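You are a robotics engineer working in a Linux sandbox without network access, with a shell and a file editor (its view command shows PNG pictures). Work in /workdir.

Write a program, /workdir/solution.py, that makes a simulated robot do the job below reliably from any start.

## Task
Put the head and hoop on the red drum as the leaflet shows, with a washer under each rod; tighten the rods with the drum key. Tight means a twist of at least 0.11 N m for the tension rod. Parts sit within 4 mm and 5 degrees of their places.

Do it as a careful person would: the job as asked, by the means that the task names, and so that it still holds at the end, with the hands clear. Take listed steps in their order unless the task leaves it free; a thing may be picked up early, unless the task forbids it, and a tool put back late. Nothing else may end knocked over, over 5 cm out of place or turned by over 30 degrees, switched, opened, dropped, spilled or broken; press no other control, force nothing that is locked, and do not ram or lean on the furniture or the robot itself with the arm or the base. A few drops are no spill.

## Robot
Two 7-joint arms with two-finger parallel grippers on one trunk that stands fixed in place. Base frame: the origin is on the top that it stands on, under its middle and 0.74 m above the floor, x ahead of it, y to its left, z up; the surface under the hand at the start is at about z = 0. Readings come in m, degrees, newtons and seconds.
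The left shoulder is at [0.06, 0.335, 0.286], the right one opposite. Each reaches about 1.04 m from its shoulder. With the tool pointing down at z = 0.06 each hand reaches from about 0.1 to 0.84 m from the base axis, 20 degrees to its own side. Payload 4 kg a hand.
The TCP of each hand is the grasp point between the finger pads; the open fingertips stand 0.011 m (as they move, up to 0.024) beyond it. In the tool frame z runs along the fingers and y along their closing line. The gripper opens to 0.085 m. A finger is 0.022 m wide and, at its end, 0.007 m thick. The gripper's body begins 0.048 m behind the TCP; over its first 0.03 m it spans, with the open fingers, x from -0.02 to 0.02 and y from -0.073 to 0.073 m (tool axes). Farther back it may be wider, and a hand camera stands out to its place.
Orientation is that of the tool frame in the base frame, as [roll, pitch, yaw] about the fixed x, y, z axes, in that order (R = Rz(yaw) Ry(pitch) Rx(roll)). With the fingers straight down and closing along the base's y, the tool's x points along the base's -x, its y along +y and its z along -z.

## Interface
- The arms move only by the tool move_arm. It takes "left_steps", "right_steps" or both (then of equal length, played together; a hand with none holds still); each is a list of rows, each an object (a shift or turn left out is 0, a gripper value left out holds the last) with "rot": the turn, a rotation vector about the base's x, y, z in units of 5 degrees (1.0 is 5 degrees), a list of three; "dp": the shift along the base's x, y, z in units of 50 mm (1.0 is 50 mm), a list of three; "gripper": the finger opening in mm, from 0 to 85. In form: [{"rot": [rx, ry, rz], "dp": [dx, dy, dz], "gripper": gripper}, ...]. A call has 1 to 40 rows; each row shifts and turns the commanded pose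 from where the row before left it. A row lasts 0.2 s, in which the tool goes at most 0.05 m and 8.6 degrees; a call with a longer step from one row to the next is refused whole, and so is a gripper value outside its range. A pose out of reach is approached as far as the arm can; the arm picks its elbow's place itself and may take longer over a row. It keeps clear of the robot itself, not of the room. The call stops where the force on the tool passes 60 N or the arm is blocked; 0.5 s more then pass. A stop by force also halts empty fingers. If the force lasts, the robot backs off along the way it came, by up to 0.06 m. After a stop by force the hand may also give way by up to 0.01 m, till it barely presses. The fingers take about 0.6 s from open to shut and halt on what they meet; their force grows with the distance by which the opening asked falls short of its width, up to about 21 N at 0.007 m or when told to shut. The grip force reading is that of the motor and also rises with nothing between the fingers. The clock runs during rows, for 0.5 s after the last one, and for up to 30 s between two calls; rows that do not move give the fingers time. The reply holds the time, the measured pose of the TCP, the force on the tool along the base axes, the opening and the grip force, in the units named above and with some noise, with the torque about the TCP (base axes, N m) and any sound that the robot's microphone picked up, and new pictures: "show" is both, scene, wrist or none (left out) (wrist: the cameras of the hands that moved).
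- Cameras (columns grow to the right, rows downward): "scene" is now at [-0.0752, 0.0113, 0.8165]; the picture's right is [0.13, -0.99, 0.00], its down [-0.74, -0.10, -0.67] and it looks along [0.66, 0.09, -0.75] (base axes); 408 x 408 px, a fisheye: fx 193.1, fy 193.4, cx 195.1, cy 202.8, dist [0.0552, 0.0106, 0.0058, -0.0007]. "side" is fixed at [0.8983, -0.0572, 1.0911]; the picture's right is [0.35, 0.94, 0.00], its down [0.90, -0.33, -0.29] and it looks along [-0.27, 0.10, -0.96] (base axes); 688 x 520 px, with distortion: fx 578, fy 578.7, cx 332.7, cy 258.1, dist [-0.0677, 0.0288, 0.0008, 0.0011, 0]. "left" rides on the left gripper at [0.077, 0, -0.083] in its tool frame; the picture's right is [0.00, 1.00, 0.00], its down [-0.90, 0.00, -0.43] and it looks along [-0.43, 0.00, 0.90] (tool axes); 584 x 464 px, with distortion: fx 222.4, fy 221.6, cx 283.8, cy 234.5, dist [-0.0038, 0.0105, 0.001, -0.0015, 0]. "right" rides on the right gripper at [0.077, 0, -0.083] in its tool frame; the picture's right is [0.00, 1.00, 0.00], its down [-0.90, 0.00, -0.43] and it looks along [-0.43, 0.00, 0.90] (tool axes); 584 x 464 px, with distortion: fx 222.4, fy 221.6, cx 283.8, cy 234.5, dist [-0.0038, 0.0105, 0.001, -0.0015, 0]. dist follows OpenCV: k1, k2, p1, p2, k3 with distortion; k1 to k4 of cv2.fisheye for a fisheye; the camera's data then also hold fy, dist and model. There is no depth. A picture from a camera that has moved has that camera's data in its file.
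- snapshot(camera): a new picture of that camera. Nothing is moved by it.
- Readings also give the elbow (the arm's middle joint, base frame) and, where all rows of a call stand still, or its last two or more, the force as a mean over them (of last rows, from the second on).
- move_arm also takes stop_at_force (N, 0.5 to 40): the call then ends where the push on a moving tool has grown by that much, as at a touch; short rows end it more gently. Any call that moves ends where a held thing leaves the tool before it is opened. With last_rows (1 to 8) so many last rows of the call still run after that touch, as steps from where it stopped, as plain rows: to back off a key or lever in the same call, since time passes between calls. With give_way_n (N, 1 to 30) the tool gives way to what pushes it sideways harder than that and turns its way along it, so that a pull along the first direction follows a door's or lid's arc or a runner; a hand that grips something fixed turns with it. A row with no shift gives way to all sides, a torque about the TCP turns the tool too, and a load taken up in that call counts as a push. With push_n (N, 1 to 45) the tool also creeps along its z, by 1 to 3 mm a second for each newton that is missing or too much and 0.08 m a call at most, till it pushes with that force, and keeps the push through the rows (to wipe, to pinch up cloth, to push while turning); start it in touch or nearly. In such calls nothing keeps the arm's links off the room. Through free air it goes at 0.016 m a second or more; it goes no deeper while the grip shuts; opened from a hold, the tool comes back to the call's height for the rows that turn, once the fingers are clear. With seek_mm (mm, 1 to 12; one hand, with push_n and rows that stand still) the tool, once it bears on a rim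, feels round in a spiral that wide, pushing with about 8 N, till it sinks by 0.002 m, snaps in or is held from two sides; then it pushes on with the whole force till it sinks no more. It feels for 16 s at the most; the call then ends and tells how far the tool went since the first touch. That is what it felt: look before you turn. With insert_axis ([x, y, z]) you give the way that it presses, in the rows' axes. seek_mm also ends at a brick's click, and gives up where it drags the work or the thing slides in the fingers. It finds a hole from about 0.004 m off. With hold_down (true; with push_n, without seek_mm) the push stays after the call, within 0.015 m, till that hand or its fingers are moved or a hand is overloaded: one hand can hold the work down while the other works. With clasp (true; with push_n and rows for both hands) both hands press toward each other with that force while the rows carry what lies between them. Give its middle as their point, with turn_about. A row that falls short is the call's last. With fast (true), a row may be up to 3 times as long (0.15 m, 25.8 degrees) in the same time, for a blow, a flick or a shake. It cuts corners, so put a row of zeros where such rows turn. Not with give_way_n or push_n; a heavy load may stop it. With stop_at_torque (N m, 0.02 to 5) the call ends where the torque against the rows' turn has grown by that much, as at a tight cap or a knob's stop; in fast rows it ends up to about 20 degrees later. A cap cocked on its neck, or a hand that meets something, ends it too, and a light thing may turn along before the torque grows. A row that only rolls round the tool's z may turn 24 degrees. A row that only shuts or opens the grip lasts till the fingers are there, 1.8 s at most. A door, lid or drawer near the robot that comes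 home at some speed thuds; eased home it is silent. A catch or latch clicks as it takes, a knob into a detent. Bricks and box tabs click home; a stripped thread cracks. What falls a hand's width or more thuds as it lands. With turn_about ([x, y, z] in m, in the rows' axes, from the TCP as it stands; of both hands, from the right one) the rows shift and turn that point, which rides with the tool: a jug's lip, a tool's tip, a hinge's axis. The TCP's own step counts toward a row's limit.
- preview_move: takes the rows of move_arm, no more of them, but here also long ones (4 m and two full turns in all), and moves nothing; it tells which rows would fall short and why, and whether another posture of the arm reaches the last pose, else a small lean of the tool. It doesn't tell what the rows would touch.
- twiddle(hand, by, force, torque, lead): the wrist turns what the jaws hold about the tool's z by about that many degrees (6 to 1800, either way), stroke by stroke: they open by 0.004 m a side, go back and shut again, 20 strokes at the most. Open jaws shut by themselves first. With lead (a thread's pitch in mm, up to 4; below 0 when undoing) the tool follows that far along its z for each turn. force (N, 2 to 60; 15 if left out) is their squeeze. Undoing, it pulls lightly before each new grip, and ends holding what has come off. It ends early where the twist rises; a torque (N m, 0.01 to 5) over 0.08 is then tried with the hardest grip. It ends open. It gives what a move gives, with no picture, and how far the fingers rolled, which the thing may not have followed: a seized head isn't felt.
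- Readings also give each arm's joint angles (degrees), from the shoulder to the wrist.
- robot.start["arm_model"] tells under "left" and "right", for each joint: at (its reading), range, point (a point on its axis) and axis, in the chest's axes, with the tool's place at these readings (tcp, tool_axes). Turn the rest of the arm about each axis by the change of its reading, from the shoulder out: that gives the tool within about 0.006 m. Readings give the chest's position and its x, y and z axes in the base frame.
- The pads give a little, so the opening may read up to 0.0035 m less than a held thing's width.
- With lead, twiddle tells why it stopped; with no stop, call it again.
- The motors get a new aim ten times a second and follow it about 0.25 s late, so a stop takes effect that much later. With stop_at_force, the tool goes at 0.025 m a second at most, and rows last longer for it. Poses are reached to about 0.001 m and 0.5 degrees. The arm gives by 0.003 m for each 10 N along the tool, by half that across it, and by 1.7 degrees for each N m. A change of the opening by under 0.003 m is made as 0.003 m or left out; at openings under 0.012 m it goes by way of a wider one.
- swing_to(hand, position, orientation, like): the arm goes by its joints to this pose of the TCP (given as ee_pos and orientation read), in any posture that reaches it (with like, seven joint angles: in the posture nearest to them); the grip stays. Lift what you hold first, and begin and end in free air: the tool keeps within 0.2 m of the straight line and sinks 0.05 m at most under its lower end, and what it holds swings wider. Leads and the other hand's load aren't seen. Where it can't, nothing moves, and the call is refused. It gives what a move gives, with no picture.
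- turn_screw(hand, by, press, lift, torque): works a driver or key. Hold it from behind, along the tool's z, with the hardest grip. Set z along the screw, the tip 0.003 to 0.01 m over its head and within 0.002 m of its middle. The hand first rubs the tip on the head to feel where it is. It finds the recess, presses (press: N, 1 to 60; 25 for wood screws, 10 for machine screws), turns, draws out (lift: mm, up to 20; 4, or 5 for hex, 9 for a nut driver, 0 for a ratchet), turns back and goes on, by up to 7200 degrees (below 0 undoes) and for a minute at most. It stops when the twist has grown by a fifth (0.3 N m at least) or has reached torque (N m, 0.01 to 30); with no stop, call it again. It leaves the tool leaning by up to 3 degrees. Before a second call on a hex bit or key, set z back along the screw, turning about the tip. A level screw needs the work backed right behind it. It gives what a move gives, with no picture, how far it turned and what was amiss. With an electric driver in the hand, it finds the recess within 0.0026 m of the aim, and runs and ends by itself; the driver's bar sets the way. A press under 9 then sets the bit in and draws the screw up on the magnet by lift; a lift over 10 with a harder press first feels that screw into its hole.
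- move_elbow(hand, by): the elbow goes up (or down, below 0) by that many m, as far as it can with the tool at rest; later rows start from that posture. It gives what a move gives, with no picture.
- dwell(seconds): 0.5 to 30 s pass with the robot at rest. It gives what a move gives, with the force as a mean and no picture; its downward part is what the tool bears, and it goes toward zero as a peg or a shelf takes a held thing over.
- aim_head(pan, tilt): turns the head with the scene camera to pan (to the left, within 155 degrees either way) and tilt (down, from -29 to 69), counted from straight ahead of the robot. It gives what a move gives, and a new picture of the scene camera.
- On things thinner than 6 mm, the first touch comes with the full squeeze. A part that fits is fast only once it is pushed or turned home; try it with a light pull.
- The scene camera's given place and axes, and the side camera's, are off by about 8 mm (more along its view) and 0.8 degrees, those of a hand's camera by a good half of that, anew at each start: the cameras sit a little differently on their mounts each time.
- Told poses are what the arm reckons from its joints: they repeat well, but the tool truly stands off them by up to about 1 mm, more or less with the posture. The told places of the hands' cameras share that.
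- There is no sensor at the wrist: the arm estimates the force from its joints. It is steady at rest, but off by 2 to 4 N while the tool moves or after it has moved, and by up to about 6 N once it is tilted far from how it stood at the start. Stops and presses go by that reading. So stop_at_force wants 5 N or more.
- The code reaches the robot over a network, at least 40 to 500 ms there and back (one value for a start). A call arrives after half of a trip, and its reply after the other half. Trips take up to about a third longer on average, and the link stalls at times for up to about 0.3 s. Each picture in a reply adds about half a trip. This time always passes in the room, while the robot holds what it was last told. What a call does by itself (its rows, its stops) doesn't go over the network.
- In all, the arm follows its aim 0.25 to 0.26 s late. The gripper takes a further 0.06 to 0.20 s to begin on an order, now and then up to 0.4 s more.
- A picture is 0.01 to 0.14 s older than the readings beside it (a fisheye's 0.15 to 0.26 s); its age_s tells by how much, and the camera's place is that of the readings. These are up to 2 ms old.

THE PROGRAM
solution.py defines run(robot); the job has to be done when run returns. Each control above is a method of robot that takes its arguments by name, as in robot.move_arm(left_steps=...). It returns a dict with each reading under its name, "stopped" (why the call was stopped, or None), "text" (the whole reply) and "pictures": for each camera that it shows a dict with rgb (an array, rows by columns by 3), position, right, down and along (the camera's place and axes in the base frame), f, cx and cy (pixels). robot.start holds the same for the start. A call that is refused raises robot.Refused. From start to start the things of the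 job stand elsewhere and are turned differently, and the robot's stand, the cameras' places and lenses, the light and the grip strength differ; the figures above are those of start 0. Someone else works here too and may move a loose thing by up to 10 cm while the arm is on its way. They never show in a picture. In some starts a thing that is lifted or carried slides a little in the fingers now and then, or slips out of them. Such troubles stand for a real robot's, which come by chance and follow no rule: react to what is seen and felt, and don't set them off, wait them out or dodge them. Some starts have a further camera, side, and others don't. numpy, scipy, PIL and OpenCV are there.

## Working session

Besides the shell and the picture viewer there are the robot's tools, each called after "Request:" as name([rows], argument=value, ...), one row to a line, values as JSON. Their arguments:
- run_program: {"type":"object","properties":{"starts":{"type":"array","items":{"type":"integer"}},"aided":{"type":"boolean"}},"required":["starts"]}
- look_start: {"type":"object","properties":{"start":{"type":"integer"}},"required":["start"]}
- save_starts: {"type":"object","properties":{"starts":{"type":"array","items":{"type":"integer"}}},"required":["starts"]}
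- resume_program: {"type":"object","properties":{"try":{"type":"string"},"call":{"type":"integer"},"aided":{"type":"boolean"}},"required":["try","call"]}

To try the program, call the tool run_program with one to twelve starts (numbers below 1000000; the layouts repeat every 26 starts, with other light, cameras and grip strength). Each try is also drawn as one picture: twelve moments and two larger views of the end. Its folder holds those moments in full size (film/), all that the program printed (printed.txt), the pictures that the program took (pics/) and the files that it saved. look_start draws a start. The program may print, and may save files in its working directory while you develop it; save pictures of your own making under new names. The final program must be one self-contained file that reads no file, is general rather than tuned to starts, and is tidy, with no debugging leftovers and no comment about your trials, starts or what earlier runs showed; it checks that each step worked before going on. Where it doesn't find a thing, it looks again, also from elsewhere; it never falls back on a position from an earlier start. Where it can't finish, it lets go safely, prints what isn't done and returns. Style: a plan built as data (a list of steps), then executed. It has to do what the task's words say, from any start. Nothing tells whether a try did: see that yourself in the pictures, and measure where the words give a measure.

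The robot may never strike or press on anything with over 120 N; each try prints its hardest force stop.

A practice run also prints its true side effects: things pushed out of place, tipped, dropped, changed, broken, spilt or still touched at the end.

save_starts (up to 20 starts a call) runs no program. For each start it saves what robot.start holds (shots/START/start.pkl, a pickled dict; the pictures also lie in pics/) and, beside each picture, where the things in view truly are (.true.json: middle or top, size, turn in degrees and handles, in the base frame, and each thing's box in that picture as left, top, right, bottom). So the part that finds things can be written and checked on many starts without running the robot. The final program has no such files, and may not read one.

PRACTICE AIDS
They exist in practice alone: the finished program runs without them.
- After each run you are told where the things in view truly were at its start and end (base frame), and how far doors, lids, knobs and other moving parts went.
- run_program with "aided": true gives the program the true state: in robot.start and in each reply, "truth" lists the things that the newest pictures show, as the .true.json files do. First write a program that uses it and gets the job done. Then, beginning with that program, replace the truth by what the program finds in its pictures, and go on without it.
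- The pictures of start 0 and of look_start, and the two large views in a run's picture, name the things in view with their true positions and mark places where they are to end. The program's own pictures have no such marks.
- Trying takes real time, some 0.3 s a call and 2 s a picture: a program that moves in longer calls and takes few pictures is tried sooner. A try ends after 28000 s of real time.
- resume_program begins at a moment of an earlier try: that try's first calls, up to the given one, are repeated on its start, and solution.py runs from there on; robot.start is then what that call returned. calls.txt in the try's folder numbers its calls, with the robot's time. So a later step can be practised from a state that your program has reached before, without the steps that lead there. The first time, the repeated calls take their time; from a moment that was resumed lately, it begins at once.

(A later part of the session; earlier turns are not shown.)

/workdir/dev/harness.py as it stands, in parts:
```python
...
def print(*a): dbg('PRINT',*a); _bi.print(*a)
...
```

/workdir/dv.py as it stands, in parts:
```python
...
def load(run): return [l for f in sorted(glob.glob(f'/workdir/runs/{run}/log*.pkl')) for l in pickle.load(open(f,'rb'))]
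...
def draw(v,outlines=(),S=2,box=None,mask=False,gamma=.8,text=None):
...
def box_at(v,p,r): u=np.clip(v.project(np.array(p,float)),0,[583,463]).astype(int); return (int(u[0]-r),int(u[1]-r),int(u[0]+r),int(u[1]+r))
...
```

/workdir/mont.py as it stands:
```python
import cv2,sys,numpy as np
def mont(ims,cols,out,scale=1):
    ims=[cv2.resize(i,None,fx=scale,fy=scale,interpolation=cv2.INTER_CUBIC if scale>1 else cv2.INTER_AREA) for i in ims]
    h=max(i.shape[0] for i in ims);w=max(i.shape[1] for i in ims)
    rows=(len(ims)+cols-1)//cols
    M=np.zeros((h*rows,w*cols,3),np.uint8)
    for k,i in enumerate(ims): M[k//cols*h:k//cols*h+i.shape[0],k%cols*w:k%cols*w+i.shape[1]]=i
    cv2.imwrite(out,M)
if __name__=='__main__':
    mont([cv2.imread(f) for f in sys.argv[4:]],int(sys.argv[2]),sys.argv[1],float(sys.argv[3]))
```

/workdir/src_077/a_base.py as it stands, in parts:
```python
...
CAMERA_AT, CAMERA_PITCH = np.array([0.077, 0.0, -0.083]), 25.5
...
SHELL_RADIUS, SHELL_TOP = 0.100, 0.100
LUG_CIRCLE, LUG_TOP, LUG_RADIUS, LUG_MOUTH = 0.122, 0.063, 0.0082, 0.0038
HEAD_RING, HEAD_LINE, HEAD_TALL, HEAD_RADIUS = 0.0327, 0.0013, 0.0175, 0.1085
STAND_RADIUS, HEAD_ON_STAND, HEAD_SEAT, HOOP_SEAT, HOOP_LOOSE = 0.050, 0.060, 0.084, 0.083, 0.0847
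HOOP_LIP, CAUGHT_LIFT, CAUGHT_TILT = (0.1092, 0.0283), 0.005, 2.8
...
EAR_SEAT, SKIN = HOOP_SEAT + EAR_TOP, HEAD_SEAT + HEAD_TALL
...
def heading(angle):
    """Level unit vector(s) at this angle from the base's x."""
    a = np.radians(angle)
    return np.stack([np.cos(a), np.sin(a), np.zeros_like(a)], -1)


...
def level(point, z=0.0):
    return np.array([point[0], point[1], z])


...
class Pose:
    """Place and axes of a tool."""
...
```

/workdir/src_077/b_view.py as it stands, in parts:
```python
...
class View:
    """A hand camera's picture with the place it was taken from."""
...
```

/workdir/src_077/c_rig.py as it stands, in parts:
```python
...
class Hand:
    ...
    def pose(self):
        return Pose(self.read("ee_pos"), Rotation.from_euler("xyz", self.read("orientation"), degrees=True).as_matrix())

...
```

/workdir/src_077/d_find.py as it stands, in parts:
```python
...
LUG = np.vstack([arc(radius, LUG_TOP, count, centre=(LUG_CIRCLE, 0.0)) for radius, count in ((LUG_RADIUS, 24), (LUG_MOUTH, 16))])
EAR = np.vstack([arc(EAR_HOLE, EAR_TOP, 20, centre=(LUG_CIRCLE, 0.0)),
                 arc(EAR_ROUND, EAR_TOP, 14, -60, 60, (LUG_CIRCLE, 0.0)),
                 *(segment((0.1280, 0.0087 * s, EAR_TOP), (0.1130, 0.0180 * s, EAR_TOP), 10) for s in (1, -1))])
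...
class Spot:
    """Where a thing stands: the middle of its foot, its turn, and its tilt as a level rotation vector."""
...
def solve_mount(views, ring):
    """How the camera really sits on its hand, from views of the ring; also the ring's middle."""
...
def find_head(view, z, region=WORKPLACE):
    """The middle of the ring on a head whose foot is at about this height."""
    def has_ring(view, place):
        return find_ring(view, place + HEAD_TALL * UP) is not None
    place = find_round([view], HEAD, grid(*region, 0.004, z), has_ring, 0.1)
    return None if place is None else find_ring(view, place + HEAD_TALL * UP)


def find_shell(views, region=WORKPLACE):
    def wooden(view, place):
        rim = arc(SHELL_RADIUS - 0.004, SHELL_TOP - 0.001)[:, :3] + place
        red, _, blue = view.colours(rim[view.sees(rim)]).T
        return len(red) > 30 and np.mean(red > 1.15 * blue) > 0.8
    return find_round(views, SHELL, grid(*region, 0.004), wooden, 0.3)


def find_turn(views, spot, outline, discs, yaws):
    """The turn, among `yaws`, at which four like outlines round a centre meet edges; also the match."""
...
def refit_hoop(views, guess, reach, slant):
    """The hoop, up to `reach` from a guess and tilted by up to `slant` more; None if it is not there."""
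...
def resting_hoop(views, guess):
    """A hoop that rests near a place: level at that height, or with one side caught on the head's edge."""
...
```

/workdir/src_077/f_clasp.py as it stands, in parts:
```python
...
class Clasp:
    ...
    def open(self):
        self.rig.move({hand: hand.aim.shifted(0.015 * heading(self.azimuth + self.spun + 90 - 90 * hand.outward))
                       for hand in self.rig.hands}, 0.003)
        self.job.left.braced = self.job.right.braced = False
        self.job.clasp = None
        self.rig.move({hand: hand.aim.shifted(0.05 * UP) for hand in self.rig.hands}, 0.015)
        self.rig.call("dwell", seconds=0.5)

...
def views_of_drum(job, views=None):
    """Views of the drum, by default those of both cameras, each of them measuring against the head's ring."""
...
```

```bash
cd /workdir; ls runs/077_start116 runs/077_start116/film; ls runs/077_start116/pics | wc -l; ls runs/077_start116/pics | head -70 | tr '\n' ' '; cat src/f_clasp.py
```

```text
runs/077_start116:
calls.txt
film
film.png
pics
printed.txt
solution.py

runs/077_start116/film:
00_0s.png
01_37s.png
02_84s.png
03_134s.png
04_194s.png
05_286s.png
06_395s.png
07_542s.png
08_747s.png
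09_877s.png
10_1026s.png
11_1191s.png
198
000_left.json 000_left.png 000_right.json 000_right.png 000_scene.json 000_scene.png 000_side.json 000_side.png 005_right.json 005_right.png 008_right.json 008_right.png 010_right.json 010_right.png 013_right.json 013_right.png 015_right.json 015_right.png 018_right.json 018_right.png 020_right.json 020_right.png 023_right.json 023_right.png 025_right.json 025_right.png 027_right.json 027_right.png 030_right.json 030_right.png 032_right.json 032_right.png 035_right.json 035_right.png 037_right.json 037_right.png 042_right.json 042_right.png 060_right.json 060_right.png 062_right.json 062_right.png 068_right.json 068_right.png 072_left.json 072_left.png 075_left.json 075_left.png 077_left.json 077_left.png 079_left.json 079_left.png 082_left.json 082_left.png 084_left.json 084_left.png 086_left.json 086_left.png 089_left.json 089_left.png 091_left.json 091_left.png 094_left.json 094_left.png 096_left.json 096_left.png 099_left.json 099_left.png 103_left.json 103_left.png 

# ---------------------------------------------------------------- head and hoop, carried between both hands

CLASP_OPENING, CLASP_LEAN, CLASP_FORCE = 0.040, 15.0, 12.0
CLASP_TOUCH = np.array([FINGER_HALF, 0.0, fingertip(CLASP_OPENING) - 0.0105])


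@dataclass
class Rim:
    """The edge by which a round part is clasped, and the height at which the part is carried."""
    radius: float
    z: float
    tall: float
    carried: float


HEAD_RIM, HOOP_RIM = Rim(HEAD_RADIUS, 0.0, 0.018, SHELL_TOP + 0.028), Rim(*HOOP_LIP, 0.030, SKIN + 0.018)


def clasp_poses(job, rim, part, azimuth, gap=0.0):
    """Each hand with the edges of its two fingers against the rim, the left one at this heading."""
    out, tilt = np.sqrt(rim.radius ** 2 - (CLASP_OPENING / 2) ** 2) + gap, turn([*part.tilt, 0.0])
    return {hand: pose_with(CLASP_TOUCH, part.at + tilt @ (rim.z * UP + out * heading(a)), tilt @ tool_axes(a + 180, CLASP_LEAN, a))
            for hand, a in ((job.left, azimuth), (job.right, azimuth + 180))}


def choose_clasp(job, rim, part, spins):
    """The heading to take a part by and the turn to give it, for the most room and reach."""
    hull, seat = gripper_points(CLASP_OPENING), Spot(level(job.drum.at, HEAD_SEAT))

    def room(spot, azimuth):
        poses = clasp_poses(job, rim, spot, azimuth, 0.008)
        gaps = [job.gaps(pose.point(hull), drum=not on_drum(job, spot)).min() for pose in poses.values()]
        reach = [hand.spare_reach(pose.shifted((rim.carried - spot.at[2]) * UP)) + 0.02 for hand, pose in poses.items()]
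        return min(*gaps, *reach, 0.03)

    def awkward(azimuth, spin):
        over_ear = rim is HOOP_RIM and 4 < abs(wrap(azimuth - part.yaw, 90)) < 22
        return 0.00004 * abs(azimuth - bearing(part.at) - 90) + 0.00002 * abs(spin) + 0.008 * over_ear
    options = [(min(room(part, a), room(seat, a + spin)), a, spin) for a in range(20, 165, 5) for spin in spins if 40 <= a + spin <= 150]
    margin, azimuth, spin = max(options, key=lambda option: option[0] - awkward(*option[1:]))
    if margin < 0.002:
        raise Trouble("there is no room for the hands")
    return azimuth, spin


class Clasp:
    """A round part squeezed between the two hands."""

    def __init__(self, job, rim, part, spins):
        self.job, self.rig, self.rim, self.part = job, job.rig, rim, part
        self.azimuth, self.spin = choose_clasp(job, rim, part, spins)
        self.spun = 0.0

    def poses(self, gap):
        return clasp_poses(self.job, self.rim, self.part, self.azimuth, gap)

    def hover(self):
        poses = self.poses(0.007)
        for hand in sorted(poses, key=lambda hand: -hand.outward * self.part.at[1]):
            hand.travel(poses[hand].shifted((self.rim.tall - self.rim.z + 0.03) * UP), CRUISE, CLASP_OPENING)

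    def close(self):
        if self.rig.move(self.poses(0.007), 0.005, stop_at_force=8):
            raise Trouble("a hand met something beside the part")
        gap = -0.004
        self.job.left.braced = self.job.right.braced = True
        while True:
            self.rig.move(self.poses(gap), 0.003)
            lack = CLASP_FORCE - self.squeeze()
            if lack < 1.5:
                self.job.clasp = self
                return
            gap -= min(lack / 2500, 0.002)
            if gap < -0.013:
                raise Trouble("the hands found nothing between them")

    def squeeze(self):
        self.rig.call("dwell", seconds=0.5)
        push = self.job.left.read("contact_force") - self.job.right.read("contact_force")
        return float(push @ heading(self.azimuth + self.spun)) / 2

    def where(self):
        """The middle of the part's foot: the four fingers centre the part between them."""
        return np.mean([hand.pose.point(CLASP_TOUCH) for hand in self.rig.hands], 0) - self.rim.z * UP

    def carry(self, shift, spin=0.0, tilt=(0.0, 0.0), step=0.012, **options):
        """Shift the part, and turn it about the middle of its foot."""
        pivot, swing = self.where(), np.array([tilt[0], tilt[1], spin])
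        count = int(np.ceil(max(norm(shift) / step, norm(swing) / 2.5, 2)))
        shares = np.r_[0.3, np.ones(count - 1), 0.3].cumsum() / (count - 0.4)
        paths = {hand: [Pose(pivot + u * shift + turn(u * swing) @ (hand.aim.at - pivot), turn(u * swing) @ hand.aim.axes)
                        for u in [*shares, 1.0, 1.0]] for hand in self.rig.hands}
        self.spun += spin
        return self.rig.play(paths, **options)

    def carry_over(self, place, spin):
        """Up to the carrying height, and across to a place."""
        for goal, angle, step in ((self.where(), 0.0, 0.008), (place, spin, 0.012)):
            stopped = self.carry(level(goal, self.rim.carried) - self.where(), angle, step=step)
            if stopped:
                raise Trouble(f"the hands were stopped while carrying ({stopped})")
            if self.squeeze() < 0.4 * CLASP_FORCE:
                self.job.clasp = None
                raise Trouble("the part slipped from the hands")

    def lower(self, by, force):
        return self.carry(-by * UP, step=0.003, stop_at_force=force)

    def open(self):
        self.rig.move({hand: hand.aim.shifted(0.015 * heading(self.azimuth + self.spun + 90 - 90 * hand.outward))
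                       for hand in self.rig.hands}, 0.003)
        self.job.left.braced = self.job.right.braced = False
        self.job.clasp = None
        self.rig.move({hand: hand.aim.shifted(0.05 * UP) for hand in self.rig.hands}, 0.015)
        self.rig.call("dwell", seconds=0.5)

    def put_back(self):
        self.carry_over(self.part.at, -self.spun)
        self.lower(self.where()[2] - self.part.at[2], 10)
        self.open()


def on_drum(job, part):
    return norm(level(part.at - job.drum.at)) < 0.03


def relocate_head(job):
    """The head, on its stand or wherever else it has come to lie."""
    def anywhere(views):
        return next((ring for z in (HEAD_ON_STAND, SHELL_TOP - 0.01, 0.0) if (ring := find_head(views[-1], z)) is not None), None)
    hand = job.alone(job.right)
    ring = seek(hand, overviews(hand, -0.22), anywhere, "the head")
    return Spot(seek(hand, above(ring, hand, ring[2] + 0.17), lambda views: find_ring(views[-1], ring, 0.02), "the head's ring")
                - HEAD_TALL * UP)


def press_head(job, side):
    """Ease a head that has caught on the shell's edge home with the open fingers."""
    hand = job.alone(job.right)
    touch = pose_with(fingertip(WIDE_OPEN) * UP, job.ring, tool_axes(side))
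    hand.travel(touch.shifted(0.02 * UP), CRUISE, WIDE_OPEN)
    hand.feel(touch.shifted(-0.003 * UP), 12, 0.004)
    hand.travel(touch.shifted(0.04 * UP))


def fit_head(job):
    head, job.head = job.head or relocate_head(job), None
    if not on_drum(job, head):
        locate_shell(job)
    clasp = Clasp(job, HEAD_RIM, head, (0, -15, -30, -45, 15, 30))
    clasp.hover()
    ring = find_ring(job.right.look(), head.at + HEAD_TALL * UP)
    if ring is None:
        raise Trouble("the head is no longer where it was")
    head.at = level(ring, head.at[2])
    clasp.close()
    clasp.carry_over(job.drum.at, clasp.spin)
    for attempt in range(4):
        ring = find_ring(job.right.look(), clasp.where() + HEAD_TALL * UP)
        if ring is None:
            raise Trouble("the head is not seen between the hands")
        if norm(level(job.ring - ring)) < 0.0008 or attempt == 3:
            break
        clasp.carry(level(job.ring - ring), step=0.005)
    if clasp.lower(ring[2] - job.ring[2] - 0.001, 10) and clasp.where()[2] > HEAD_SEAT + 0.008:
        raise Trouble("the head does not go over the shell")
    clasp.open()
    for attempt in range(3):
        ring = find_ring(job.right.look(), job.ring)
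        if ring is None or norm(level(ring - job.ring)) > 0.006 or attempt == 2 and ring[2] > job.ring[2] + 0.0013:
            raise Trouble("the head does not sit on the shell")
        if ring[2] <= job.ring[2] + 0.0013:
            break
        press_head(job, clasp.azimuth + clasp.spun + 90 * attempt)
    job.ring = level(ring, job.ring[2])
    job.drum_shape.append((HEAD_RADIUS, HEAD_SEAT + 0.008))


def measure_left_camera(job):
    calibrate(job.alone(job.left), job.ring)


def locate_hoop(job):
    """The hoop with its ears, on the table or loosely on the drum."""
    hand = job.alone(job.left)
    centre = seek(hand, overviews(hand, 0.22), lambda views: find_hoop(views[-1:], job.drum.at), "the hoop")
    views = [hand.look_from(pose, CRUISE) for pose in above(centre, hand, centre[2] + 0.27, 2)]
    centre = find_flat_hoop(views, grid(centre, 0.012, 0.003, centre[2]))
    yaw = None if centre is None else find_ears(views, Spot(centre), least=0.15)
    if yaw is None:
        raise Trouble("the hoop's ears were not found")
    return Spot(centre, yaw)


def views_of_drum(job, views=None):
    """Views of the drum, by default those of both cameras, each of them measuring against the head's ring."""
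    views = views or [hand.look() for hand in job.rig.hands]
    rings = [find_ring(view, job.ring) for view in views]
    if all(ring is None for ring in rings):
        raise Trouble("the drum is no longer where it was")
    for view, ring in zip(views, rings):
        view.eye = view.eye if ring is None else view.eye + job.ring - ring
    return views


def with_ears(job, views, hoop):
    if hoop is None:
        raise Trouble("the hoop is not seen over the drum")
    yaw = find_ears(views, hoop, job.drum.yaw + np.arange(-8, 8.1, 0.5), 0.15)
    return Spot(hoop.at, job.drum.yaw if yaw is None else yaw, hoop.tilt)


def set_hoop(job, hoop):
    """Clasp the hoop, line its ears up with the lugs and lower it; give where it then lies."""
    clasp = Clasp(job, HOOP_RIM, hoop, wrap(job.drum.yaw - hoop.yaw, 90) + np.array([-90, 0, 90]))
    clasp.hover()
    seen = resting_hoop([hand.look() for hand in job.rig.hands], level(hoop.at, HOOP_LOOSE * on_drum(job, hoop)))
    if seen is None or norm(level(seen.at - hoop.at)) > 0.008:
        raise Trouble("the hoop is no longer where it was")
    hoop.at, hoop.tilt = seen.at, seen.tilt
    clasp.close()
    clasp.carry_over(job.drum.at, clasp.spin)
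    for attempt in range(5):
        views = views_of_drum(job)
        hoop = with_ears(job, views, refit_hoop(views, Spot(clasp.where()), 0.006, 8.0))
        shift, spin = level(0.7 * job.ring + 0.3 * job.drum.at, job.ring[2] + 0.007) - hoop.at, job.drum.yaw - hoop.yaw
        if norm(shift[:2]) < 0.001 and abs(shift[2]) < 0.003 and norm(hoop.tilt) < 1.0 and abs(spin) < 0.7 or attempt == 4:
            break
        clasp.carry(shift, 0.8 * spin, -0.7 * np.array(hoop.tilt), 0.005)
    clasp.lower(hoop.at[2] - HOOP_LOOSE, 14)
    clasp.open()
    return hoop_on_drum(job, views_of_drum(job))


def hoop_on_drum(job, views):
    return with_ears(job, views, resting_hoop(views, level(job.drum.at, HOOP_LOOSE)))


def inspect_hoop(job, hand):
    return hoop_on_drum(job, views_of_drum(job, [job.alone(hand).look_from(pose) for pose in across(job.ring, hand)]))


def is_down(hoop):
    return hoop.at[2] < HOOP_LOOSE + CAUGHT_LIFT / 2


def seat_hoop(job, hand, hoop):
    """Slide a hoop that has caught on the head's edge off it, with shut fingers against its wall; give where it lies."""
    for beyond in (0.001, 0.0025):
        if is_down(hoop):
            break
        high = bearing(hoop.tilt) + 90
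        wall = job.ring + 0.008 * UP + HOOP_INNER_TOP[0] * heading(high)
        touch = pose_with(np.array([FINGER_HALF, 0.0, fingertip(0.0)]), wall, tool_axes(high))
        inside = touch.shifted(-0.012 * heading(high))
        job.alone(hand).travel(inside, CRUISE, 0.0)
        hand.feel(touch.shifted(beyond * heading(high)), 8.0)
        hand.move(inside, 0.004)
        hoop = inspect_hoop(job, hand)
    return hoop


def fit_hoop_on(job):
    hoop = locate_hoop(job)
    for tolerance in (0.003, 0.0035, 0.0045):
        hoop = set_hoop(job, hoop)
        hoop = seat_hoop(job, job.on_side(job.ring + 0.1 * heading(bearing(hoop.tilt) + 90)), hoop)
        off = max(norm(level(hoop.at) + LUG_CIRCLE * heading(hoop.yaw + 90 * k) - job.lug(k)) for k in range(4))
        if off < tolerance and is_down(hoop):
            job.drum_shape += [(0.112, EAR_SEAT), (HOOP_LIP[0], HOOP_SEAT + HOOP_RIM.tall)]
            job.lug_top = EAR_SEAT
            return
    raise Trouble("the hoop does not sit on the head")
```

```bash
cd /workdir; sed -n 110,175p src/e_job.py; cat src/d_find.py
```

```text
                (0, 0.07, -0.06), (100, 0.045, 0.0), (100, 0.07, -0.06), (100, 0.07, 0.03)]
    views = [hand.look_from(Pose(ring + up * UP + out * heading(away + a), tool_axes(away + a)), CRUISE if k == 0 else 0.0, WIDE_OPEN)
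             for k, (a, up, out) in enumerate(stations)]
    hand.mount, ring = solve_mount(views, ring)
    return ring


def locate_head(job):
    def on_stand(views):
        return find_head(views[-1], HEAD_ON_STAND)
    job.head = Spot(level(seek(job.alone(job.right), overviews(job.right, -0.22), on_stand, "the head"), HEAD_ON_STAND))


def measure_right_camera(job):
    job.head.at = calibrate(job.alone(job.right), job.head.at + HEAD_TALL * UP) - HEAD_TALL * UP
    job.stand = level(job.head.at)


def locate_furnishings(job):
    hand = job.alone(job.right)
    stations = [viewpoint(eye, side) for eye, side in (((0.42, -0.16, 0.46), 80), ((0.42, 0.10, 0.46), 70),
                                                       ((0.50, 0.0, 0.44), 20), ((0.38, -0.05, 0.46), 100))]

    def both(views):
        found = (find_leaflet(views), find_rack(views), find_shell(views)) if len(views) > 1 else (None,)
        return None if any(thing is None for thing in found) else found
    job.leaflet, job.rack, shell = seek(hand, stations, both, "the leaflet, the rack or the shell")
    job.drum = Spot(shell)


def locate_shell(job):
    """The bare shell and its lugs, from straight above; if it is no longer there, look for it."""
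    hand = job.alone(job.right)
    for _ in range(3):
        views = [hand.look_from(pose, CRUISE, WIDE_OPEN) for pose in above(job.drum.at, hand, 0.335, 2)]
        centre = find_shell(views, (job.drum.at, 0.016))
        yaw = None if centre is None else find_lugs(views, centre)
        if yaw is not None:
            job.drum, job.ring = Spot(centre, yaw), level(centre, SKIN)
            return
        job.drum = Spot(seek(hand, overviews(hand, 0.0), find_shell, "the shell"))
    raise Trouble("the shell's lugs were not found")


def locate_drum(job, hand):
    """The drum with the head on it, looked for anew; what stands on it has moved with it."""
    ring = seek(hand, overviews(hand, job.drum.at[1]), lambda views: find_head(views[-1], HEAD_SEAT, (job.drum.at, 0.16)), "the drum")
    views = [hand.look_from(pose, CRUISE) for pose in above(ring, hand, 0.335, 2)]
    rings = [found for view in views if (found := find_ring(view, level(ring, job.ring[2]))) is not None]
    if not rings:
        raise Trouble("the drum is no longer where it was")
    centre, yaws = level(np.mean(rings, 0)), job.drum.yaw + np.arange(-45, 45, 0.5)
    if norm(centre - level(job.ring)) < 0.003:
        return
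    if job.lug_top == EAR_SEAT:
        yaw = find_ears(views, Spot(centre + HOOP_SEAT * UP), yaws, 0.06)
    else:
        yaw = find_lugs(views + [hand.look_from(pose, CRUISE) for pose in around(centre, hand)], centre, job.drum_shape, yaws)
    if yaw is None:
        raise Trouble("the drum's lugs were not found")
    for part in [*job.washers.values(), *job.rods.values(), *filter(None, [job.key])]:
        part.at, part.yaw = centre + turn((yaw - job.drum.yaw) * UP) @ (part.at - job.drum.at), part.yaw + yaw - job.drum.yaw
    job.drum, job.ring = Spot(centre, yaw), level(centre, job.ring[2])


# ---------------------------------------------------------------- finding the large things

RING = arc(HEAD_RING, 0.0, 120)
HEAD = np.vstack([arc(HEAD_RADIUS, 0.0, 40), arc(HEAD_RADIUS, 0.008, 40)])
SHELL = np.vstack([arc(*edge, 72) for edge in SHELL_RIM])
HOOP = np.vstack([arc(*edge) for edge in (HOOP_LIP, HOOP_INNER_TOP, HOOP_INNER_FOOT)])
LUG = np.vstack([arc(radius, LUG_TOP, count, centre=(LUG_CIRCLE, 0.0)) for radius, count in ((LUG_RADIUS, 24), (LUG_MOUTH, 16))])
EAR = np.vstack([arc(EAR_HOLE, EAR_TOP, 20, centre=(LUG_CIRCLE, 0.0)),
                 arc(EAR_ROUND, EAR_TOP, 14, -60, 60, (LUG_CIRCLE, 0.0)),
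                 *(segment((0.1280, 0.0087 * s, EAR_TOP), (0.1130, 0.0180 * s, EAR_TOP), 10) for s in (1, -1))])
LEAFLET = np.vstack([segment(a, b, 24) for a, b in zip(LEAFLET_FACE, np.roll(LEAFLET_FACE, 1, 0))])
RACK = np.vstack([*(segment((x, -0.015, RACK_TOP), (x, KEY_SLOT + 0.015, RACK_TOP), 30) for x in (-RACK_HALF, RACK_HALF)),
                  *(segment((-RACK_HALF, y, RACK_TOP), (RACK_HALF, y, RACK_TOP), 8) for y in RACK_ENDS),
                  *(arc(WASHER_RADIUS, RACK_TOP + WASHER_TALL, 12, centre=(0.0, k * RACK_PITCH)) for k in range(4))])
WORKPLACE = (0.52, 0.0), (0.26, 0.52)


@dataclass
class Spot:
    """Where a thing stands: the middle of its foot, its turn, and its tilt as a level rotation vector."""
    at: np.ndarray
    yaw: float = 0.0
    tilt: tuple = (0.0, 0.0)

    def put(self, outline):
        return placed(outline, self.at, self.yaw, self.tilt)


def ring_points(view, guess, reach):
    """The head's printed ring in one view: its middle, and the pixels found on it with their normals."""
    grey = view.log.mean(2)
    darker = np.clip(cv2.GaussianBlur(grey, (0, 0), 3.0) - cv2.GaussianBlur(grey, (0, 0), 1.0), -0.03, 0.03)
    origins = np.vstack([grid(guess, reach, 0.0015, guess[2] + lift) for lift in np.arange(-3, 4) * 0.004])
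    centre = origins[sample(darker * view.open_sight, view.project(RING[::3, :3] + origins[:, None])).sum(1).argmax()]
    values = np.r_[centre, 0.0, 0.0]
    for width in (6.0, 2.5):
        pixels, normals, good = view.dark_line(placed(RING, values[:3], 0.0, values[3:]), width, HEAD_LINE)
        if good.sum() < 30:
            return None

        def misses(trial):
            return ((view.project(placed(RING, trial[:3], 0.0, trial[3:])[:, :3]) - pixels) * normals).sum(1)[good]
        values = least_squares(lambda trial: np.r_[misses(trial), 0.1 * trial[3:]], values,
                               loss="cauchy", f_scale=width / 10, x_scale=[1e-3] * 3 + [1.0] * 2).x
    seen = view.sees(placed(RING, values[:3])[:, :3]).sum()
    good[good] = abs(misses(values)) < 0.4
    if good.sum() < max(30, 0.7 * seen):
        return None
    return values[:3], pixels[good], normals[good], RING[good, :3]


def find_ring(view, guess, reach=0.012):
    found = ring_points(view, guess, reach)
    return None if found is None else found[0]


def solve_mount(views, ring):
    """How the camera really sits on its hand, from views of the ring; also the ring's middle."""
    seen = [(view, *found) for view in views if (found := ring_points(view, ring, 0.025))]
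    if len(seen) < len(views) - 1:
        raise Trouble("the ring on the head was not seen")

    def misses(values):
        parts = [values[:3] / 0.02, values[3:6] / 0.04]
        for view, _, pixels, normals, points in seen:
            view.remount(values[:6])
            parts.append(((view.project(points + level(values[6:], ring[2])) - pixels) * normals).sum(1))
        return np.concatenate(parts)
    result = least_squares(misses, np.r_[np.zeros(6), ring[:2]], loss="soft_l1", f_scale=0.3, x_scale=1e-3)
    if np.sqrt(np.mean(result.fun ** 2)) > 0.45:
        raise Trouble("the views of the ring disagree")
    return result.x[:6], level(result.x[6:], ring[2])


def find_round(views, outline, origins, accept, least):
    """The best place for a round outline that `accept(view, place)` agrees with."""
    found = []
    for origin in search(views, outline[::3], origins, 2.0, 6):
        shift, match = fit(views, lambda values, view: placed(outline, origin + level(values)), (0, 0), (0.002, 0.002))
        place = origin + level(shift)
        seen = max(view.sees(outline[:, :3] + place).mean() for view in views)
        if match > least and seen > 0.5 and any(accept(view, place) for view in views):
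            found.append((match, place))
    return max(found, key=lambda pair: pair[0])[1] if found else None


def find_head(view, z, region=WORKPLACE):
    """The middle of the ring on a head whose foot is at about this height."""
    def has_ring(view, place):
        return find_ring(view, place + HEAD_TALL * UP) is not None
    place = find_round([view], HEAD, grid(*region, 0.004, z), has_ring, 0.1)
    return None if place is None else find_ring(view, place + HEAD_TALL * UP)


def find_shell(views, region=WORKPLACE):
    def wooden(view, place):
        rim = arc(SHELL_RADIUS - 0.004, SHELL_TOP - 0.001)[:, :3] + place
        red, _, blue = view.colours(rim[view.sees(rim)]).T
        return len(red) > 30 and np.mean(red > 1.15 * blue) > 0.8
    return find_round(views, SHELL, grid(*region, 0.004), wooden, 0.3)


def find_turn(views, spot, outline, discs, yaws):
    """The turn, among `yaws`, at which four like outlines round a centre meet edges; also the match."""
    four = np.vstack([placed(outline, np.zeros(3), 90 * k) for k in range(4)])

    def model(values, view):
        return unhidden(placed(four, spot.at, values[0], spot.tilt), view.eye, spot.at, discs)
    scores = [sum(view.edges(model([yaw], view), 1.0).sum() for view in views) for yaw in yaws]
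    (yaw,), match = fit(views, model, [yaws[int(np.argmax(scores))]], [0.4], (0.7,))
    return yaw, match


def find_lugs(views, centre, discs=((SHELL_RADIUS, SHELL_TOP - 0.003),), yaws=np.arange(0, 90, 0.5)):
    yaw, match = find_turn(views, Spot(level(centre)), LUG, discs, yaws)
    return yaw if match > 0.2 else None


def fit_hoop(views, guess, blurs=(1.5, 0.7)):
    """A hoop's place and tilt, from near a guess; also the match."""
    values, match = fit(views, lambda values, view: placed(HOOP, values[:3], 0.0, values[3:]),
                        np.r_[guess.at, guess.tilt], (0.001, 0.001, 0.001, 0.5, 0.5), blurs)
    return Spot(values[:3], guess.yaw, tuple(values[3:])), match


def refit_hoop(views, guess, reach, slant):
    """The hoop, up to `reach` from a guess and tilted by up to `slant` more; None if it is not there."""
    origins = np.vstack([grid(guess.at, reach, 0.003, guess.at[2] + lift) for lift in (-0.005, 0.0, 0.005)])
    tilts = grid(guess.tilt, slant, 4.0)[:, :2]
    guesses = [Spot(search(views, placed(HOOP[::3], np.zeros(3), 0.0, tilt), origins, 2.5)[0], guess.yaw, tilt) for tilt in tilts]
    guesses.sort(key=lambda spot: -agreement(views, lambda view: spot.put(HOOP), 2.5))
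    hoop, match = max((fit_hoop(views, spot, (2.5, 1.5, 0.7)) for spot in guesses[:3]), key=lambda pair: pair[1])
    return hoop if match > 0.5 else None


def resting_hoop(views, guess):
    """A hoop that rests near a place: level at that height, or with one side caught on the head's edge."""
    on_table = guess[2] == 0  # where it mirrors the mat, and so stands out less than on the white head

    def trial(lift, tilt):
        outline = placed(HOOP, lift * UP, 0.0, tilt)
        origin, = search(views, outline, grid(guess, 0.016 if on_table else 0.006, 0.001, guess[2]), 1.0)
        shift, match = fit(views, lambda values, view: placed(outline, origin + level(values)), (0, 0), (0.001, 0.001), (0.7,))
        return Spot(origin + level(shift, lift), 0.0, tilt), match
    caught = [trial(CAUGHT_LIFT, tuple(CAUGHT_TILT * heading(a)[:2])) for a in range(0, 360, 30) if not on_table]
    hoop, match = max([trial(0.0, (0.0, 0.0)), *caught], key=lambda pair: pair[1])
    return hoop if match > (0.28 if on_table else 0.5) else refit_hoop(views, Spot(guess), 0.009, 8.0)


def find_ears(views, hoop, yaws=np.arange(0, 90, 0.5), least=0.2):
    yaw, match = find_turn(views, hoop, EAR, [(HOOP_LIP[0], hoop.at[2] + HOOP_LIP[1])], yaws)
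    return yaw if match > least else None


def find_flat_hoop(views, origins):
    return find_round(views, HOOP, origins, lambda view, place: True, 0.3)


def find_hoop(views, drum):
    """The middle of a hoop that lies on the table, or else on the drum."""
    on_table = grid(*WORKPLACE, 0.004)
    on_table = on_table[np.linalg.norm(on_table[:, :2] - drum[:2], axis=1) > 0.19]
    place = find_flat_hoop(views, on_table)
    return find_flat_hoop(views, grid(drum, 0.03, 0.003, HOOP_SEAT + 0.005)) if place is None else place


def find_straight(views, outline, region, yaws, step, least):
    """Place and turn of a thing with straight edges that stands on the table."""
    def model(values, view):
        return placed(outline, level(values), values[2])
    tries = [fit(views, model, np.r_[origin[:2], yaw], (0.002, 0.002, 0.5), (2.5, 1.0))
             for yaw in yaws for origin in search(views, placed(outline[::2], np.zeros(3), yaw), grid(*region, step), 3.0, 2)]
    values, match = max(tries, key=lambda pair: sum(view.edges(model(pair[0], view), 1.0).sum() for view in views))
    return Spot(level(values), values[2]) if match > least else None


def find_leaflet(views):
    return find_straight(views, LEAFLET, ((0.32, 0.0), (0.16, 0.26)), np.arange(-21, 22, 3), 0.008, 0.3)


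def find_rack(views):
    """The rack, by the place of its first washer."""
    return find_straight(views, RACK, ((0.62, -0.16), (0.16, 0.16)), np.arange(-8, 9, 2), 0.004, 0.3)
```

```bash
cd /workdir; for s in 116 108; do ls runs/077_start$s/pics | grep png | sed 's/.png//; s/_left/L/; s/_right/R/' | tr '\n' ' '; echo; done; cat runs/077_start116/pics/060_right.json | tr -d ' \n' | cut -c1-600; echo
cat > rp.py <<'E'
from dv import *
import json
from PIL import Image
p=np.radians(CAMERA_PITCH)
CAM=np.array([[0,1,0],[-np.cos(p),0,-np.sin(p)],[-np.sin(p),0,np.cos(p)]]).T
def pv(run,n,opening=0.085,mount=None):
    f=glob.glob(f'/workdir/runs/{run}/pics/{n:03d}_*.json')[0]; j=json.load(open(f))
    j['rgb']=np.array(Image.open(f[:-4]+'png').convert('RGB')); j.setdefault('f',j.get('fx'))
    R=Rotation.from_matrix(np.array([j['right'],j['down'],j['along']]).T).as_matrix(); axes=R@CAM.T
    return View(j,Pose(np.array(j['position'])-axes@CAMERA_AT,axes),opening,np.zeros(6) if mount is None else mount)
def nums(run,cam): return sorted(int(f.split('/')[-1][:3]) for f in glob.glob(f'/workdir/runs/{run}/pics/*_{cam}.png'))[1:]
E
python3 - <<'E'
from rp import *
for run in ('077_start116','077_start108'):
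    for n in sorted(nums(run,'left')+nums(run,'right')):
        if 30<n<260:
            v=pv(run,n); print(n,'L' if n in nums(run,'left') else 'R',np.round(v.pose.at*1000).astype(int).tolist(),end='; ')
    print('\n')
E
```

```text
000L 000R 000_scene 000_side 005R 008R 010R 013R 015R 018R 020R 023R 025R 027R 030R 032R 035R 037R 042R 060R 062R 068R 072L 075L 077L 079L 082L 084L 086L 089L 091L 094L 096L 099L 103L 104R 118L 119R 121L 122R 124L 125R 131L 132R 136R 143R 145R 151R 154R 162R 164R 172R 175R 184R 186R 192R 195R 203R 205R 213R 216L 220R 229R 231R 308L 311L 313L 315L 317L 320R 323R 402L 404L 406L 409L 411L 414R 416R 492L 494L 496L 498L 500L 504R 506R 580L 582L 584L 586L 588L 592R 594R 678L 680L 682L 684L 686L 689R 691R 
000L 000R 000_scene 000_side 005R 007R 010R 012R 015R 017R 020R 022R 025R 027R 030R 032R 035R 037R 042R 057R 063R 067L 070L 072L 074L 077L 079L 081L 084L 086L 089L 091L 094L 098L 099R 113L 114R 116L 117R 123L 124R 128R 134R 137R 143R 146R 154R 156R 162R 165R 173R 175R 181R 184R 190R 192R 199R 201R 203R 211R 213R 226L 229L 235L 237L 254L 256L 263L 265L 278R 281L 289L 291L 313R 315R 317R 319R 322R 325L 327L 350R 352R 354R 356R 359R 362L 364L 387R 389R 391R 394R 396R 399R 402R 404R 406R 
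{"position":[0.574,-0.0734,0.2383],"right":[0.5062,0.8624,0.0],"down":[0.8457,-0.4963,0.1964],"along":[0.1694,-0.0994,-0.9805],"f":222.4,"cx":283.8,"cy":234.5,"fy":221.6,"dist":[-0.0038,0.0105,0.001,-0.0015,0],"model":"radial","age_s":0.028}

32 R [408, 69, 353]; 35 R [500, -87, 227]; 37 R [470, -32, 227]; 42 R [672, -358, 117]; 60 R [621, -101, 139]; 62 R [620, -102, 138]; 68 R [627, -103, 145]; 72 L [518, -41, 200]; 75 L [517, -42, 200]; 77 L [517, -42, 200]; 79 L [517, -42, 146]; 82 L [517, -41, 146]; 84 L [470, -3, 170]; 86 L [517, -41, 146]; 89 L [488, -93, 170]; 91 L [532, -15, 171]; 94 L [428, 233, 331]; 96 L [480, 234, 162]; 99 L [496, 295, 162]; 103 L [637, 317, 68]; 104 R [415, 191, 69]; 118 L [608, 38, 158]; 119 R [427, -121, 157]; 121 L [608, 36, 144]; 122 R [426, -123, 144]; 124 L [608, 37, 144]; 125 R [426, -122, 144]; 131 L [614, 41, 171]; 132 R [418, -126, 172]; 136 R [697, -169, 81]; 143 R [561, 48, 159]; 145 R [571, 67, 157]; 151 R [580, 86, 146]; 154 R [698, -131, 79]; 162 R [427, 2, 158]; 164 R [407, 13, 158]; 172 R [389, 22, 147]; 175 R [697, -92, 79]; 184 R [471, -131, 157]; 186 R [461, -150, 157]; 192 R [452, -168, 147]; 195 R [697, -54, 79]; 203 R [606, -86, 156]; 205 R [626, -96, 156]; 213 R [643, -104, 146]; 216 L [579, 85, 145]; 220 R [696, -17, 99]; 229 R [561, 44, 205]; 231 R [571, 63, 205]; 

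32 R [408, 68, 352]; 35 R [444, -75, 227]; 37 R [411, -22, 227]; 42 R [614, -368, 117]; 57 R [557, -97, 140]; 63 R [563, -100, 146]; 67 L [457, -29, 203]; 70 L [458, -28, 201]; 72 L [458, -28, 201]; 74 L [458, -28, 146]; 77 L [458, -29, 146]; 79 L [413, 13, 170]; 81 L [458, -27, 146]; 84 L [425, -78, 171]; 86 L [473, -2, 171]; 89 L [429, 231, 331]; 91 L [498, 305, 161]; 94 L [504, 367, 161]; 98 L [539, 461, 68]; 99 R [539, 204, 69]; 113 L [521, 75, 159]; 114 R [394, -131, 159]; 116 L [521, 76, 145]; 117 R [395, -131, 145]; 123 L [526, 82, 173]; 124 R [390, -139, 173]; 128 R [645, -172, 81]; 134 R [558, -20, 157]; 137 R [579, -17, 157]; 143 R [599, -16, 146]; 146 R [645, -133, 79]; 154 R [448, 71, 157]; 156 R [446, 93, 157]; 162 R [445, 112, 146]; 165 R [646, -96, 79]; 173 R [359, -38, 156]; 175 R [338, -41, 156]; 181 R [317, -42, 146]; 184 R [644, -58, 79]; 190 R [467, -128, 156]; 192 R [469, -150, 157]; 199 R [471, -169, 146]; 201 R [599, -14, 147]; 203 R [643, -20, 99]; 211 R [556, -21, 205]; 213 R [578, -19, 204]; 226 L [445, 112, 144]; 229 L [644, 19, 99]; 235 L [451, 69, 203]; 237 L [449, 91, 204]; 254 L [315, -41, 146]; 256 L [645, 56, 98]; 
```

View /workdir/runs/077_start108/film.png

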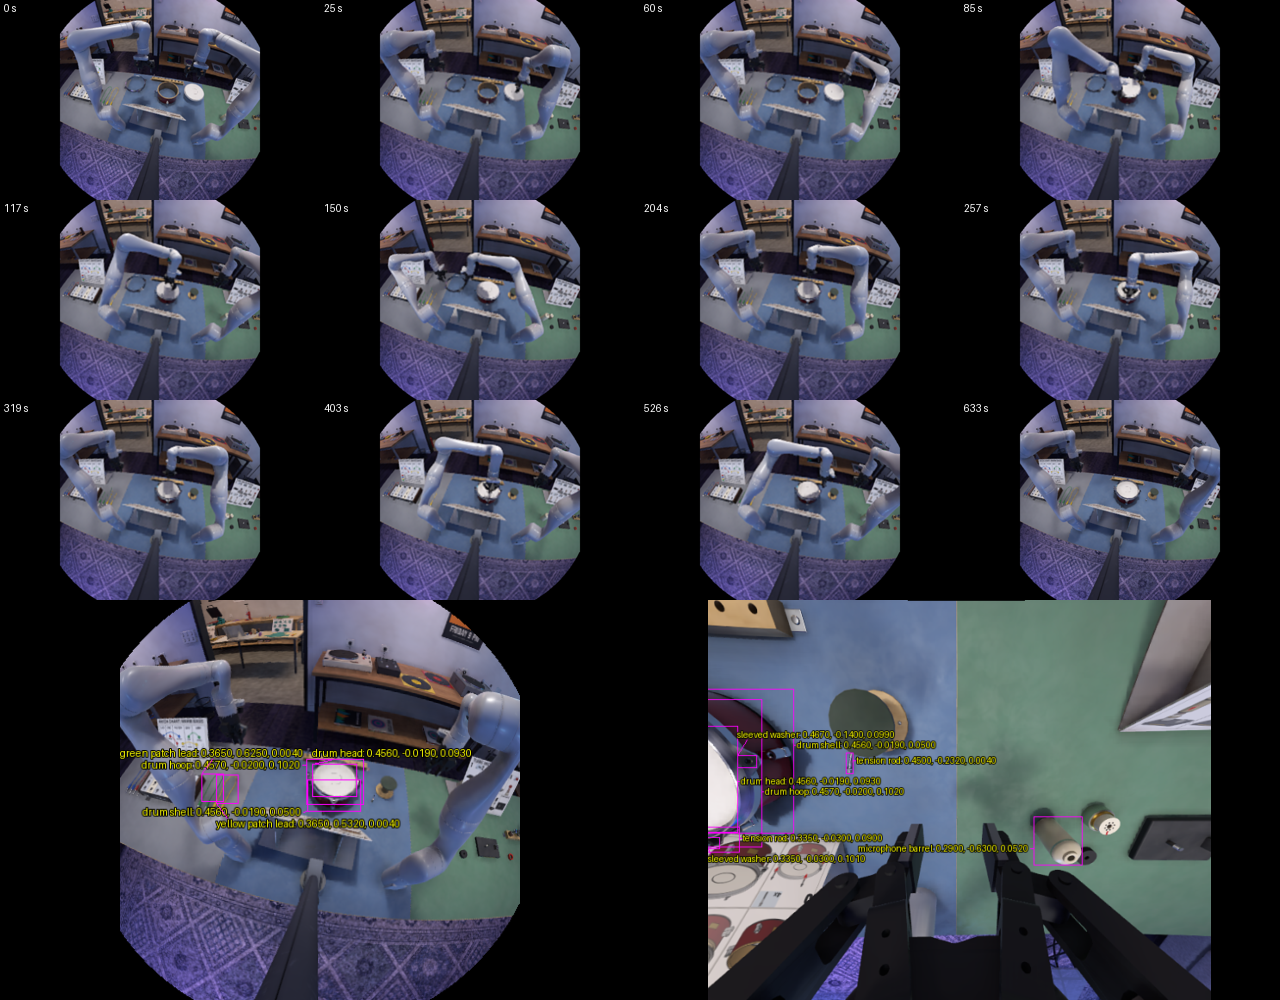

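```bash
cd /workdir; cat > rp2.py <<'E'
from rp import *
import sys
class J: pass
def rep(run,shell,left,hoopv,guess):
    R=nums(run,'right'); L=nums(run,'left')
    ring0=find_head(pv(run,R[0]),HEAD_ON_STAND); ring0=level(ring0,HEAD_ON_STAND+HEAD_TALL)
    mr,_=solve_mount([pv(run,n) for n in R[1:10]],ring0)
    vs=[pv(run,n,mount=mr) for n in shell]; c=find_shell(vs,(np.array(guess),0.016))
    y,m=find_turn(vs,Spot(level(c)),LUG,((SHELL_RADIUS, SHELL_TOP - 0.003),),np.arange(0,90,0.5))
    print(run,'shell',mm(c),'lugs',y,m)
    ml,ring=solve_mount([pv(run,n) for n in L[:9]],level(c,SKIN)); print('ring',mm(ring))
    job=J(); job.ring=ring; job.drum=Spot(c,y); M={'left':ml,'right':mr}
    for k,(a,b) in enumerate(hoopv):
        views=views_of_drum(job,[pv(run,a,0.04,ml),pv(run,b,0.04,mr)])
        last=k==len(hoopv)-1
        h=resting_hoop(views,level(c,HOOP_LOOSE)) if last else refit_hoop(views,Spot(level(c,views[0].pose.at[2]-0.04)),0.006,8.0)
        if h is None: print(a,'none'); continue
        print(a,mm(h.at),np.round(h.tilt,1),'ears',find_turn(views,h,EAR,[(HOOP_LIP[0], h.at[2] + HOOP_LIP[1])],y+np.arange(-8,8.1,0.5)),[np.round(find_turn([v],h,EAR,[(HOOP_LIP[0], h.at[2] + HOOP_LIP[1])],y+np.arange(-8,8.1,0.5)),2).tolist() for v in views])
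    pickle.dump((M,c,y,ring,h.at),open(f'/tmp/{run}.pkl','wb'))
if sys.argv[1]=='116': rep('077_start116',(35,37),None,((118,119),(121,122),(124,125),(131,132)),(0.516,-0.043,0))
else: rep('077_start108',(35,37),None,((113,114),(116,117),(123,124)),(0.458,-0.027,0))
E
(python3 rp2.py 116 > /tmp/a116 2>&1 &  python3 rp2.py 108 > /tmp/a108 2>&1; wait); cat /tmp/a116 /tmp/a108
python3 - <<'E'
from rp import *
ims=[]
M,c,y,ring,_=pickle.load(open('/tmp/077_start108.pkl','rb'))
run='077_start108'
for n,k in ((143,0),(162,1),(181,2),(199,3),(201,0),(213,0),(226,1),(237,1),(254,2),(265,2),(278,3),(291,3)):
    cam='left' if n in nums(run,'left') else 'right'; v=pv(run,n,0.04,M[cam])
    p=level(c,EAR_SEAT)+LUG_CIRCLE*heading(y+90*k)
    ims.append(draw(v,[],S=2,box=box_at(v,p,70),text=f'{n} lug{k}'))
cv2.imwrite('v/a.png',np.vstack([np.hstack(ims[i:i+4]) for i in (0,4,8)]))
E
sed -n 200,300p runs/077_start108/calls.txt | awk '{printf "%s:%s ", $1,$2}'
```

```text
077_start116 shell [516.01, -41.87, 0.0] lugs 63.5875 0.528056579472702
ring [516.61, -42.77, 101.5]
118 [517.21, -41.77, 122.13] [0.1 0.1] ears (np.float64(64.04375), np.float64(0.33613451524731264)) [[64.09, 0.25], [63.99, 0.43]]
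121 [516.85, -43.96, 108.44] [0.9 0.6] ears (np.float64(63.71), np.float64(0.4556230521100415)) [[63.74, 0.43], [63.67, 0.49]]
124 [516.73, -43.06, 108.39] [0.7 0. ] ears (np.float64(63.8303125), np.float64(0.3827048512307724)) [[64.06, 0.33], [63.66, 0.46]]
131 [516.09, -43.76, 84.7] [0. 0.] ears (np.float64(63.403749999999995), np.float64(0.5032196879220158)) [[63.58, 0.38], [63.37, 0.62]]
077_start108 shell [458.29, -28.41, 0.0] lugs 5.2340625 0.48934908647921094
ring [457.87, -26.39, 101.5]
113 [457.02, -27.14, 122.06] [0.2 0.8] ears (np.float64(5.138906250000001), np.float64(0.49921697515733704)) [[5.1, 0.51], [5.18, 0.49]]
116 none
123 [457.53, -27.41, 84.7] [0. 0.] ears (np.float64(5.120312500000001), np.float64(0.569968438348672)) [[5.2, 0.7], [5.07, 0.45]]
200:352.2 201:353.5 202:353.6 203:355.1 204:356.3 205:357.5 206:361.9 207:363.1 208:364.2 209:366.0 210:367.2 211:368.4 212:369.2 213:370.2 214:371.4 215:380.2 216:381.4 217:381.4 218:389.2 219:389.3 220:390.8 221:392.4 222:393.5 223:395.7 224:402.6 225:402.6 226:403.9 227:404.0 228:405.6 229:409.9 230:411.2 231:413.0 232:414.2 233:415.3 234:416.1 235:417.3 236:418.5 237:424.5 238:428.5 239:428.6 240:432.8 241:437.0 242:437.1 243:438.6 244:439.8 245:441.1 246:442.3 247:444.5 248:448.9 249:449.0 250:450.3 251:450.4 252:451.9 253:454.2 254:455.0 255:456.2 256:458.6 257:459.4 258:460.6 259:461.7 260:462.9 261:464.4 262:465.2 263:466.4 264:468.8 265:469.6 266:471.0 267:472.6 268:473.4 269:474.4 270:478.4 271:482.2 272:482.3 273:485.2 274:485.3 275:488.8 276:488.8 277:493.4 278:493.4 279:498.9 280:499.0 281:503.0 282:507.2 283:507.3 284:508.6 285:508.7 286:510.2 287:511.8 288:512.6 289:513.8 290:514.9 291:516.4 292:517.2 293:518.4 294:520.0 295:520.8 296:521.9 297:523.1 298:525.6 299:526.4 300:527.6 
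```

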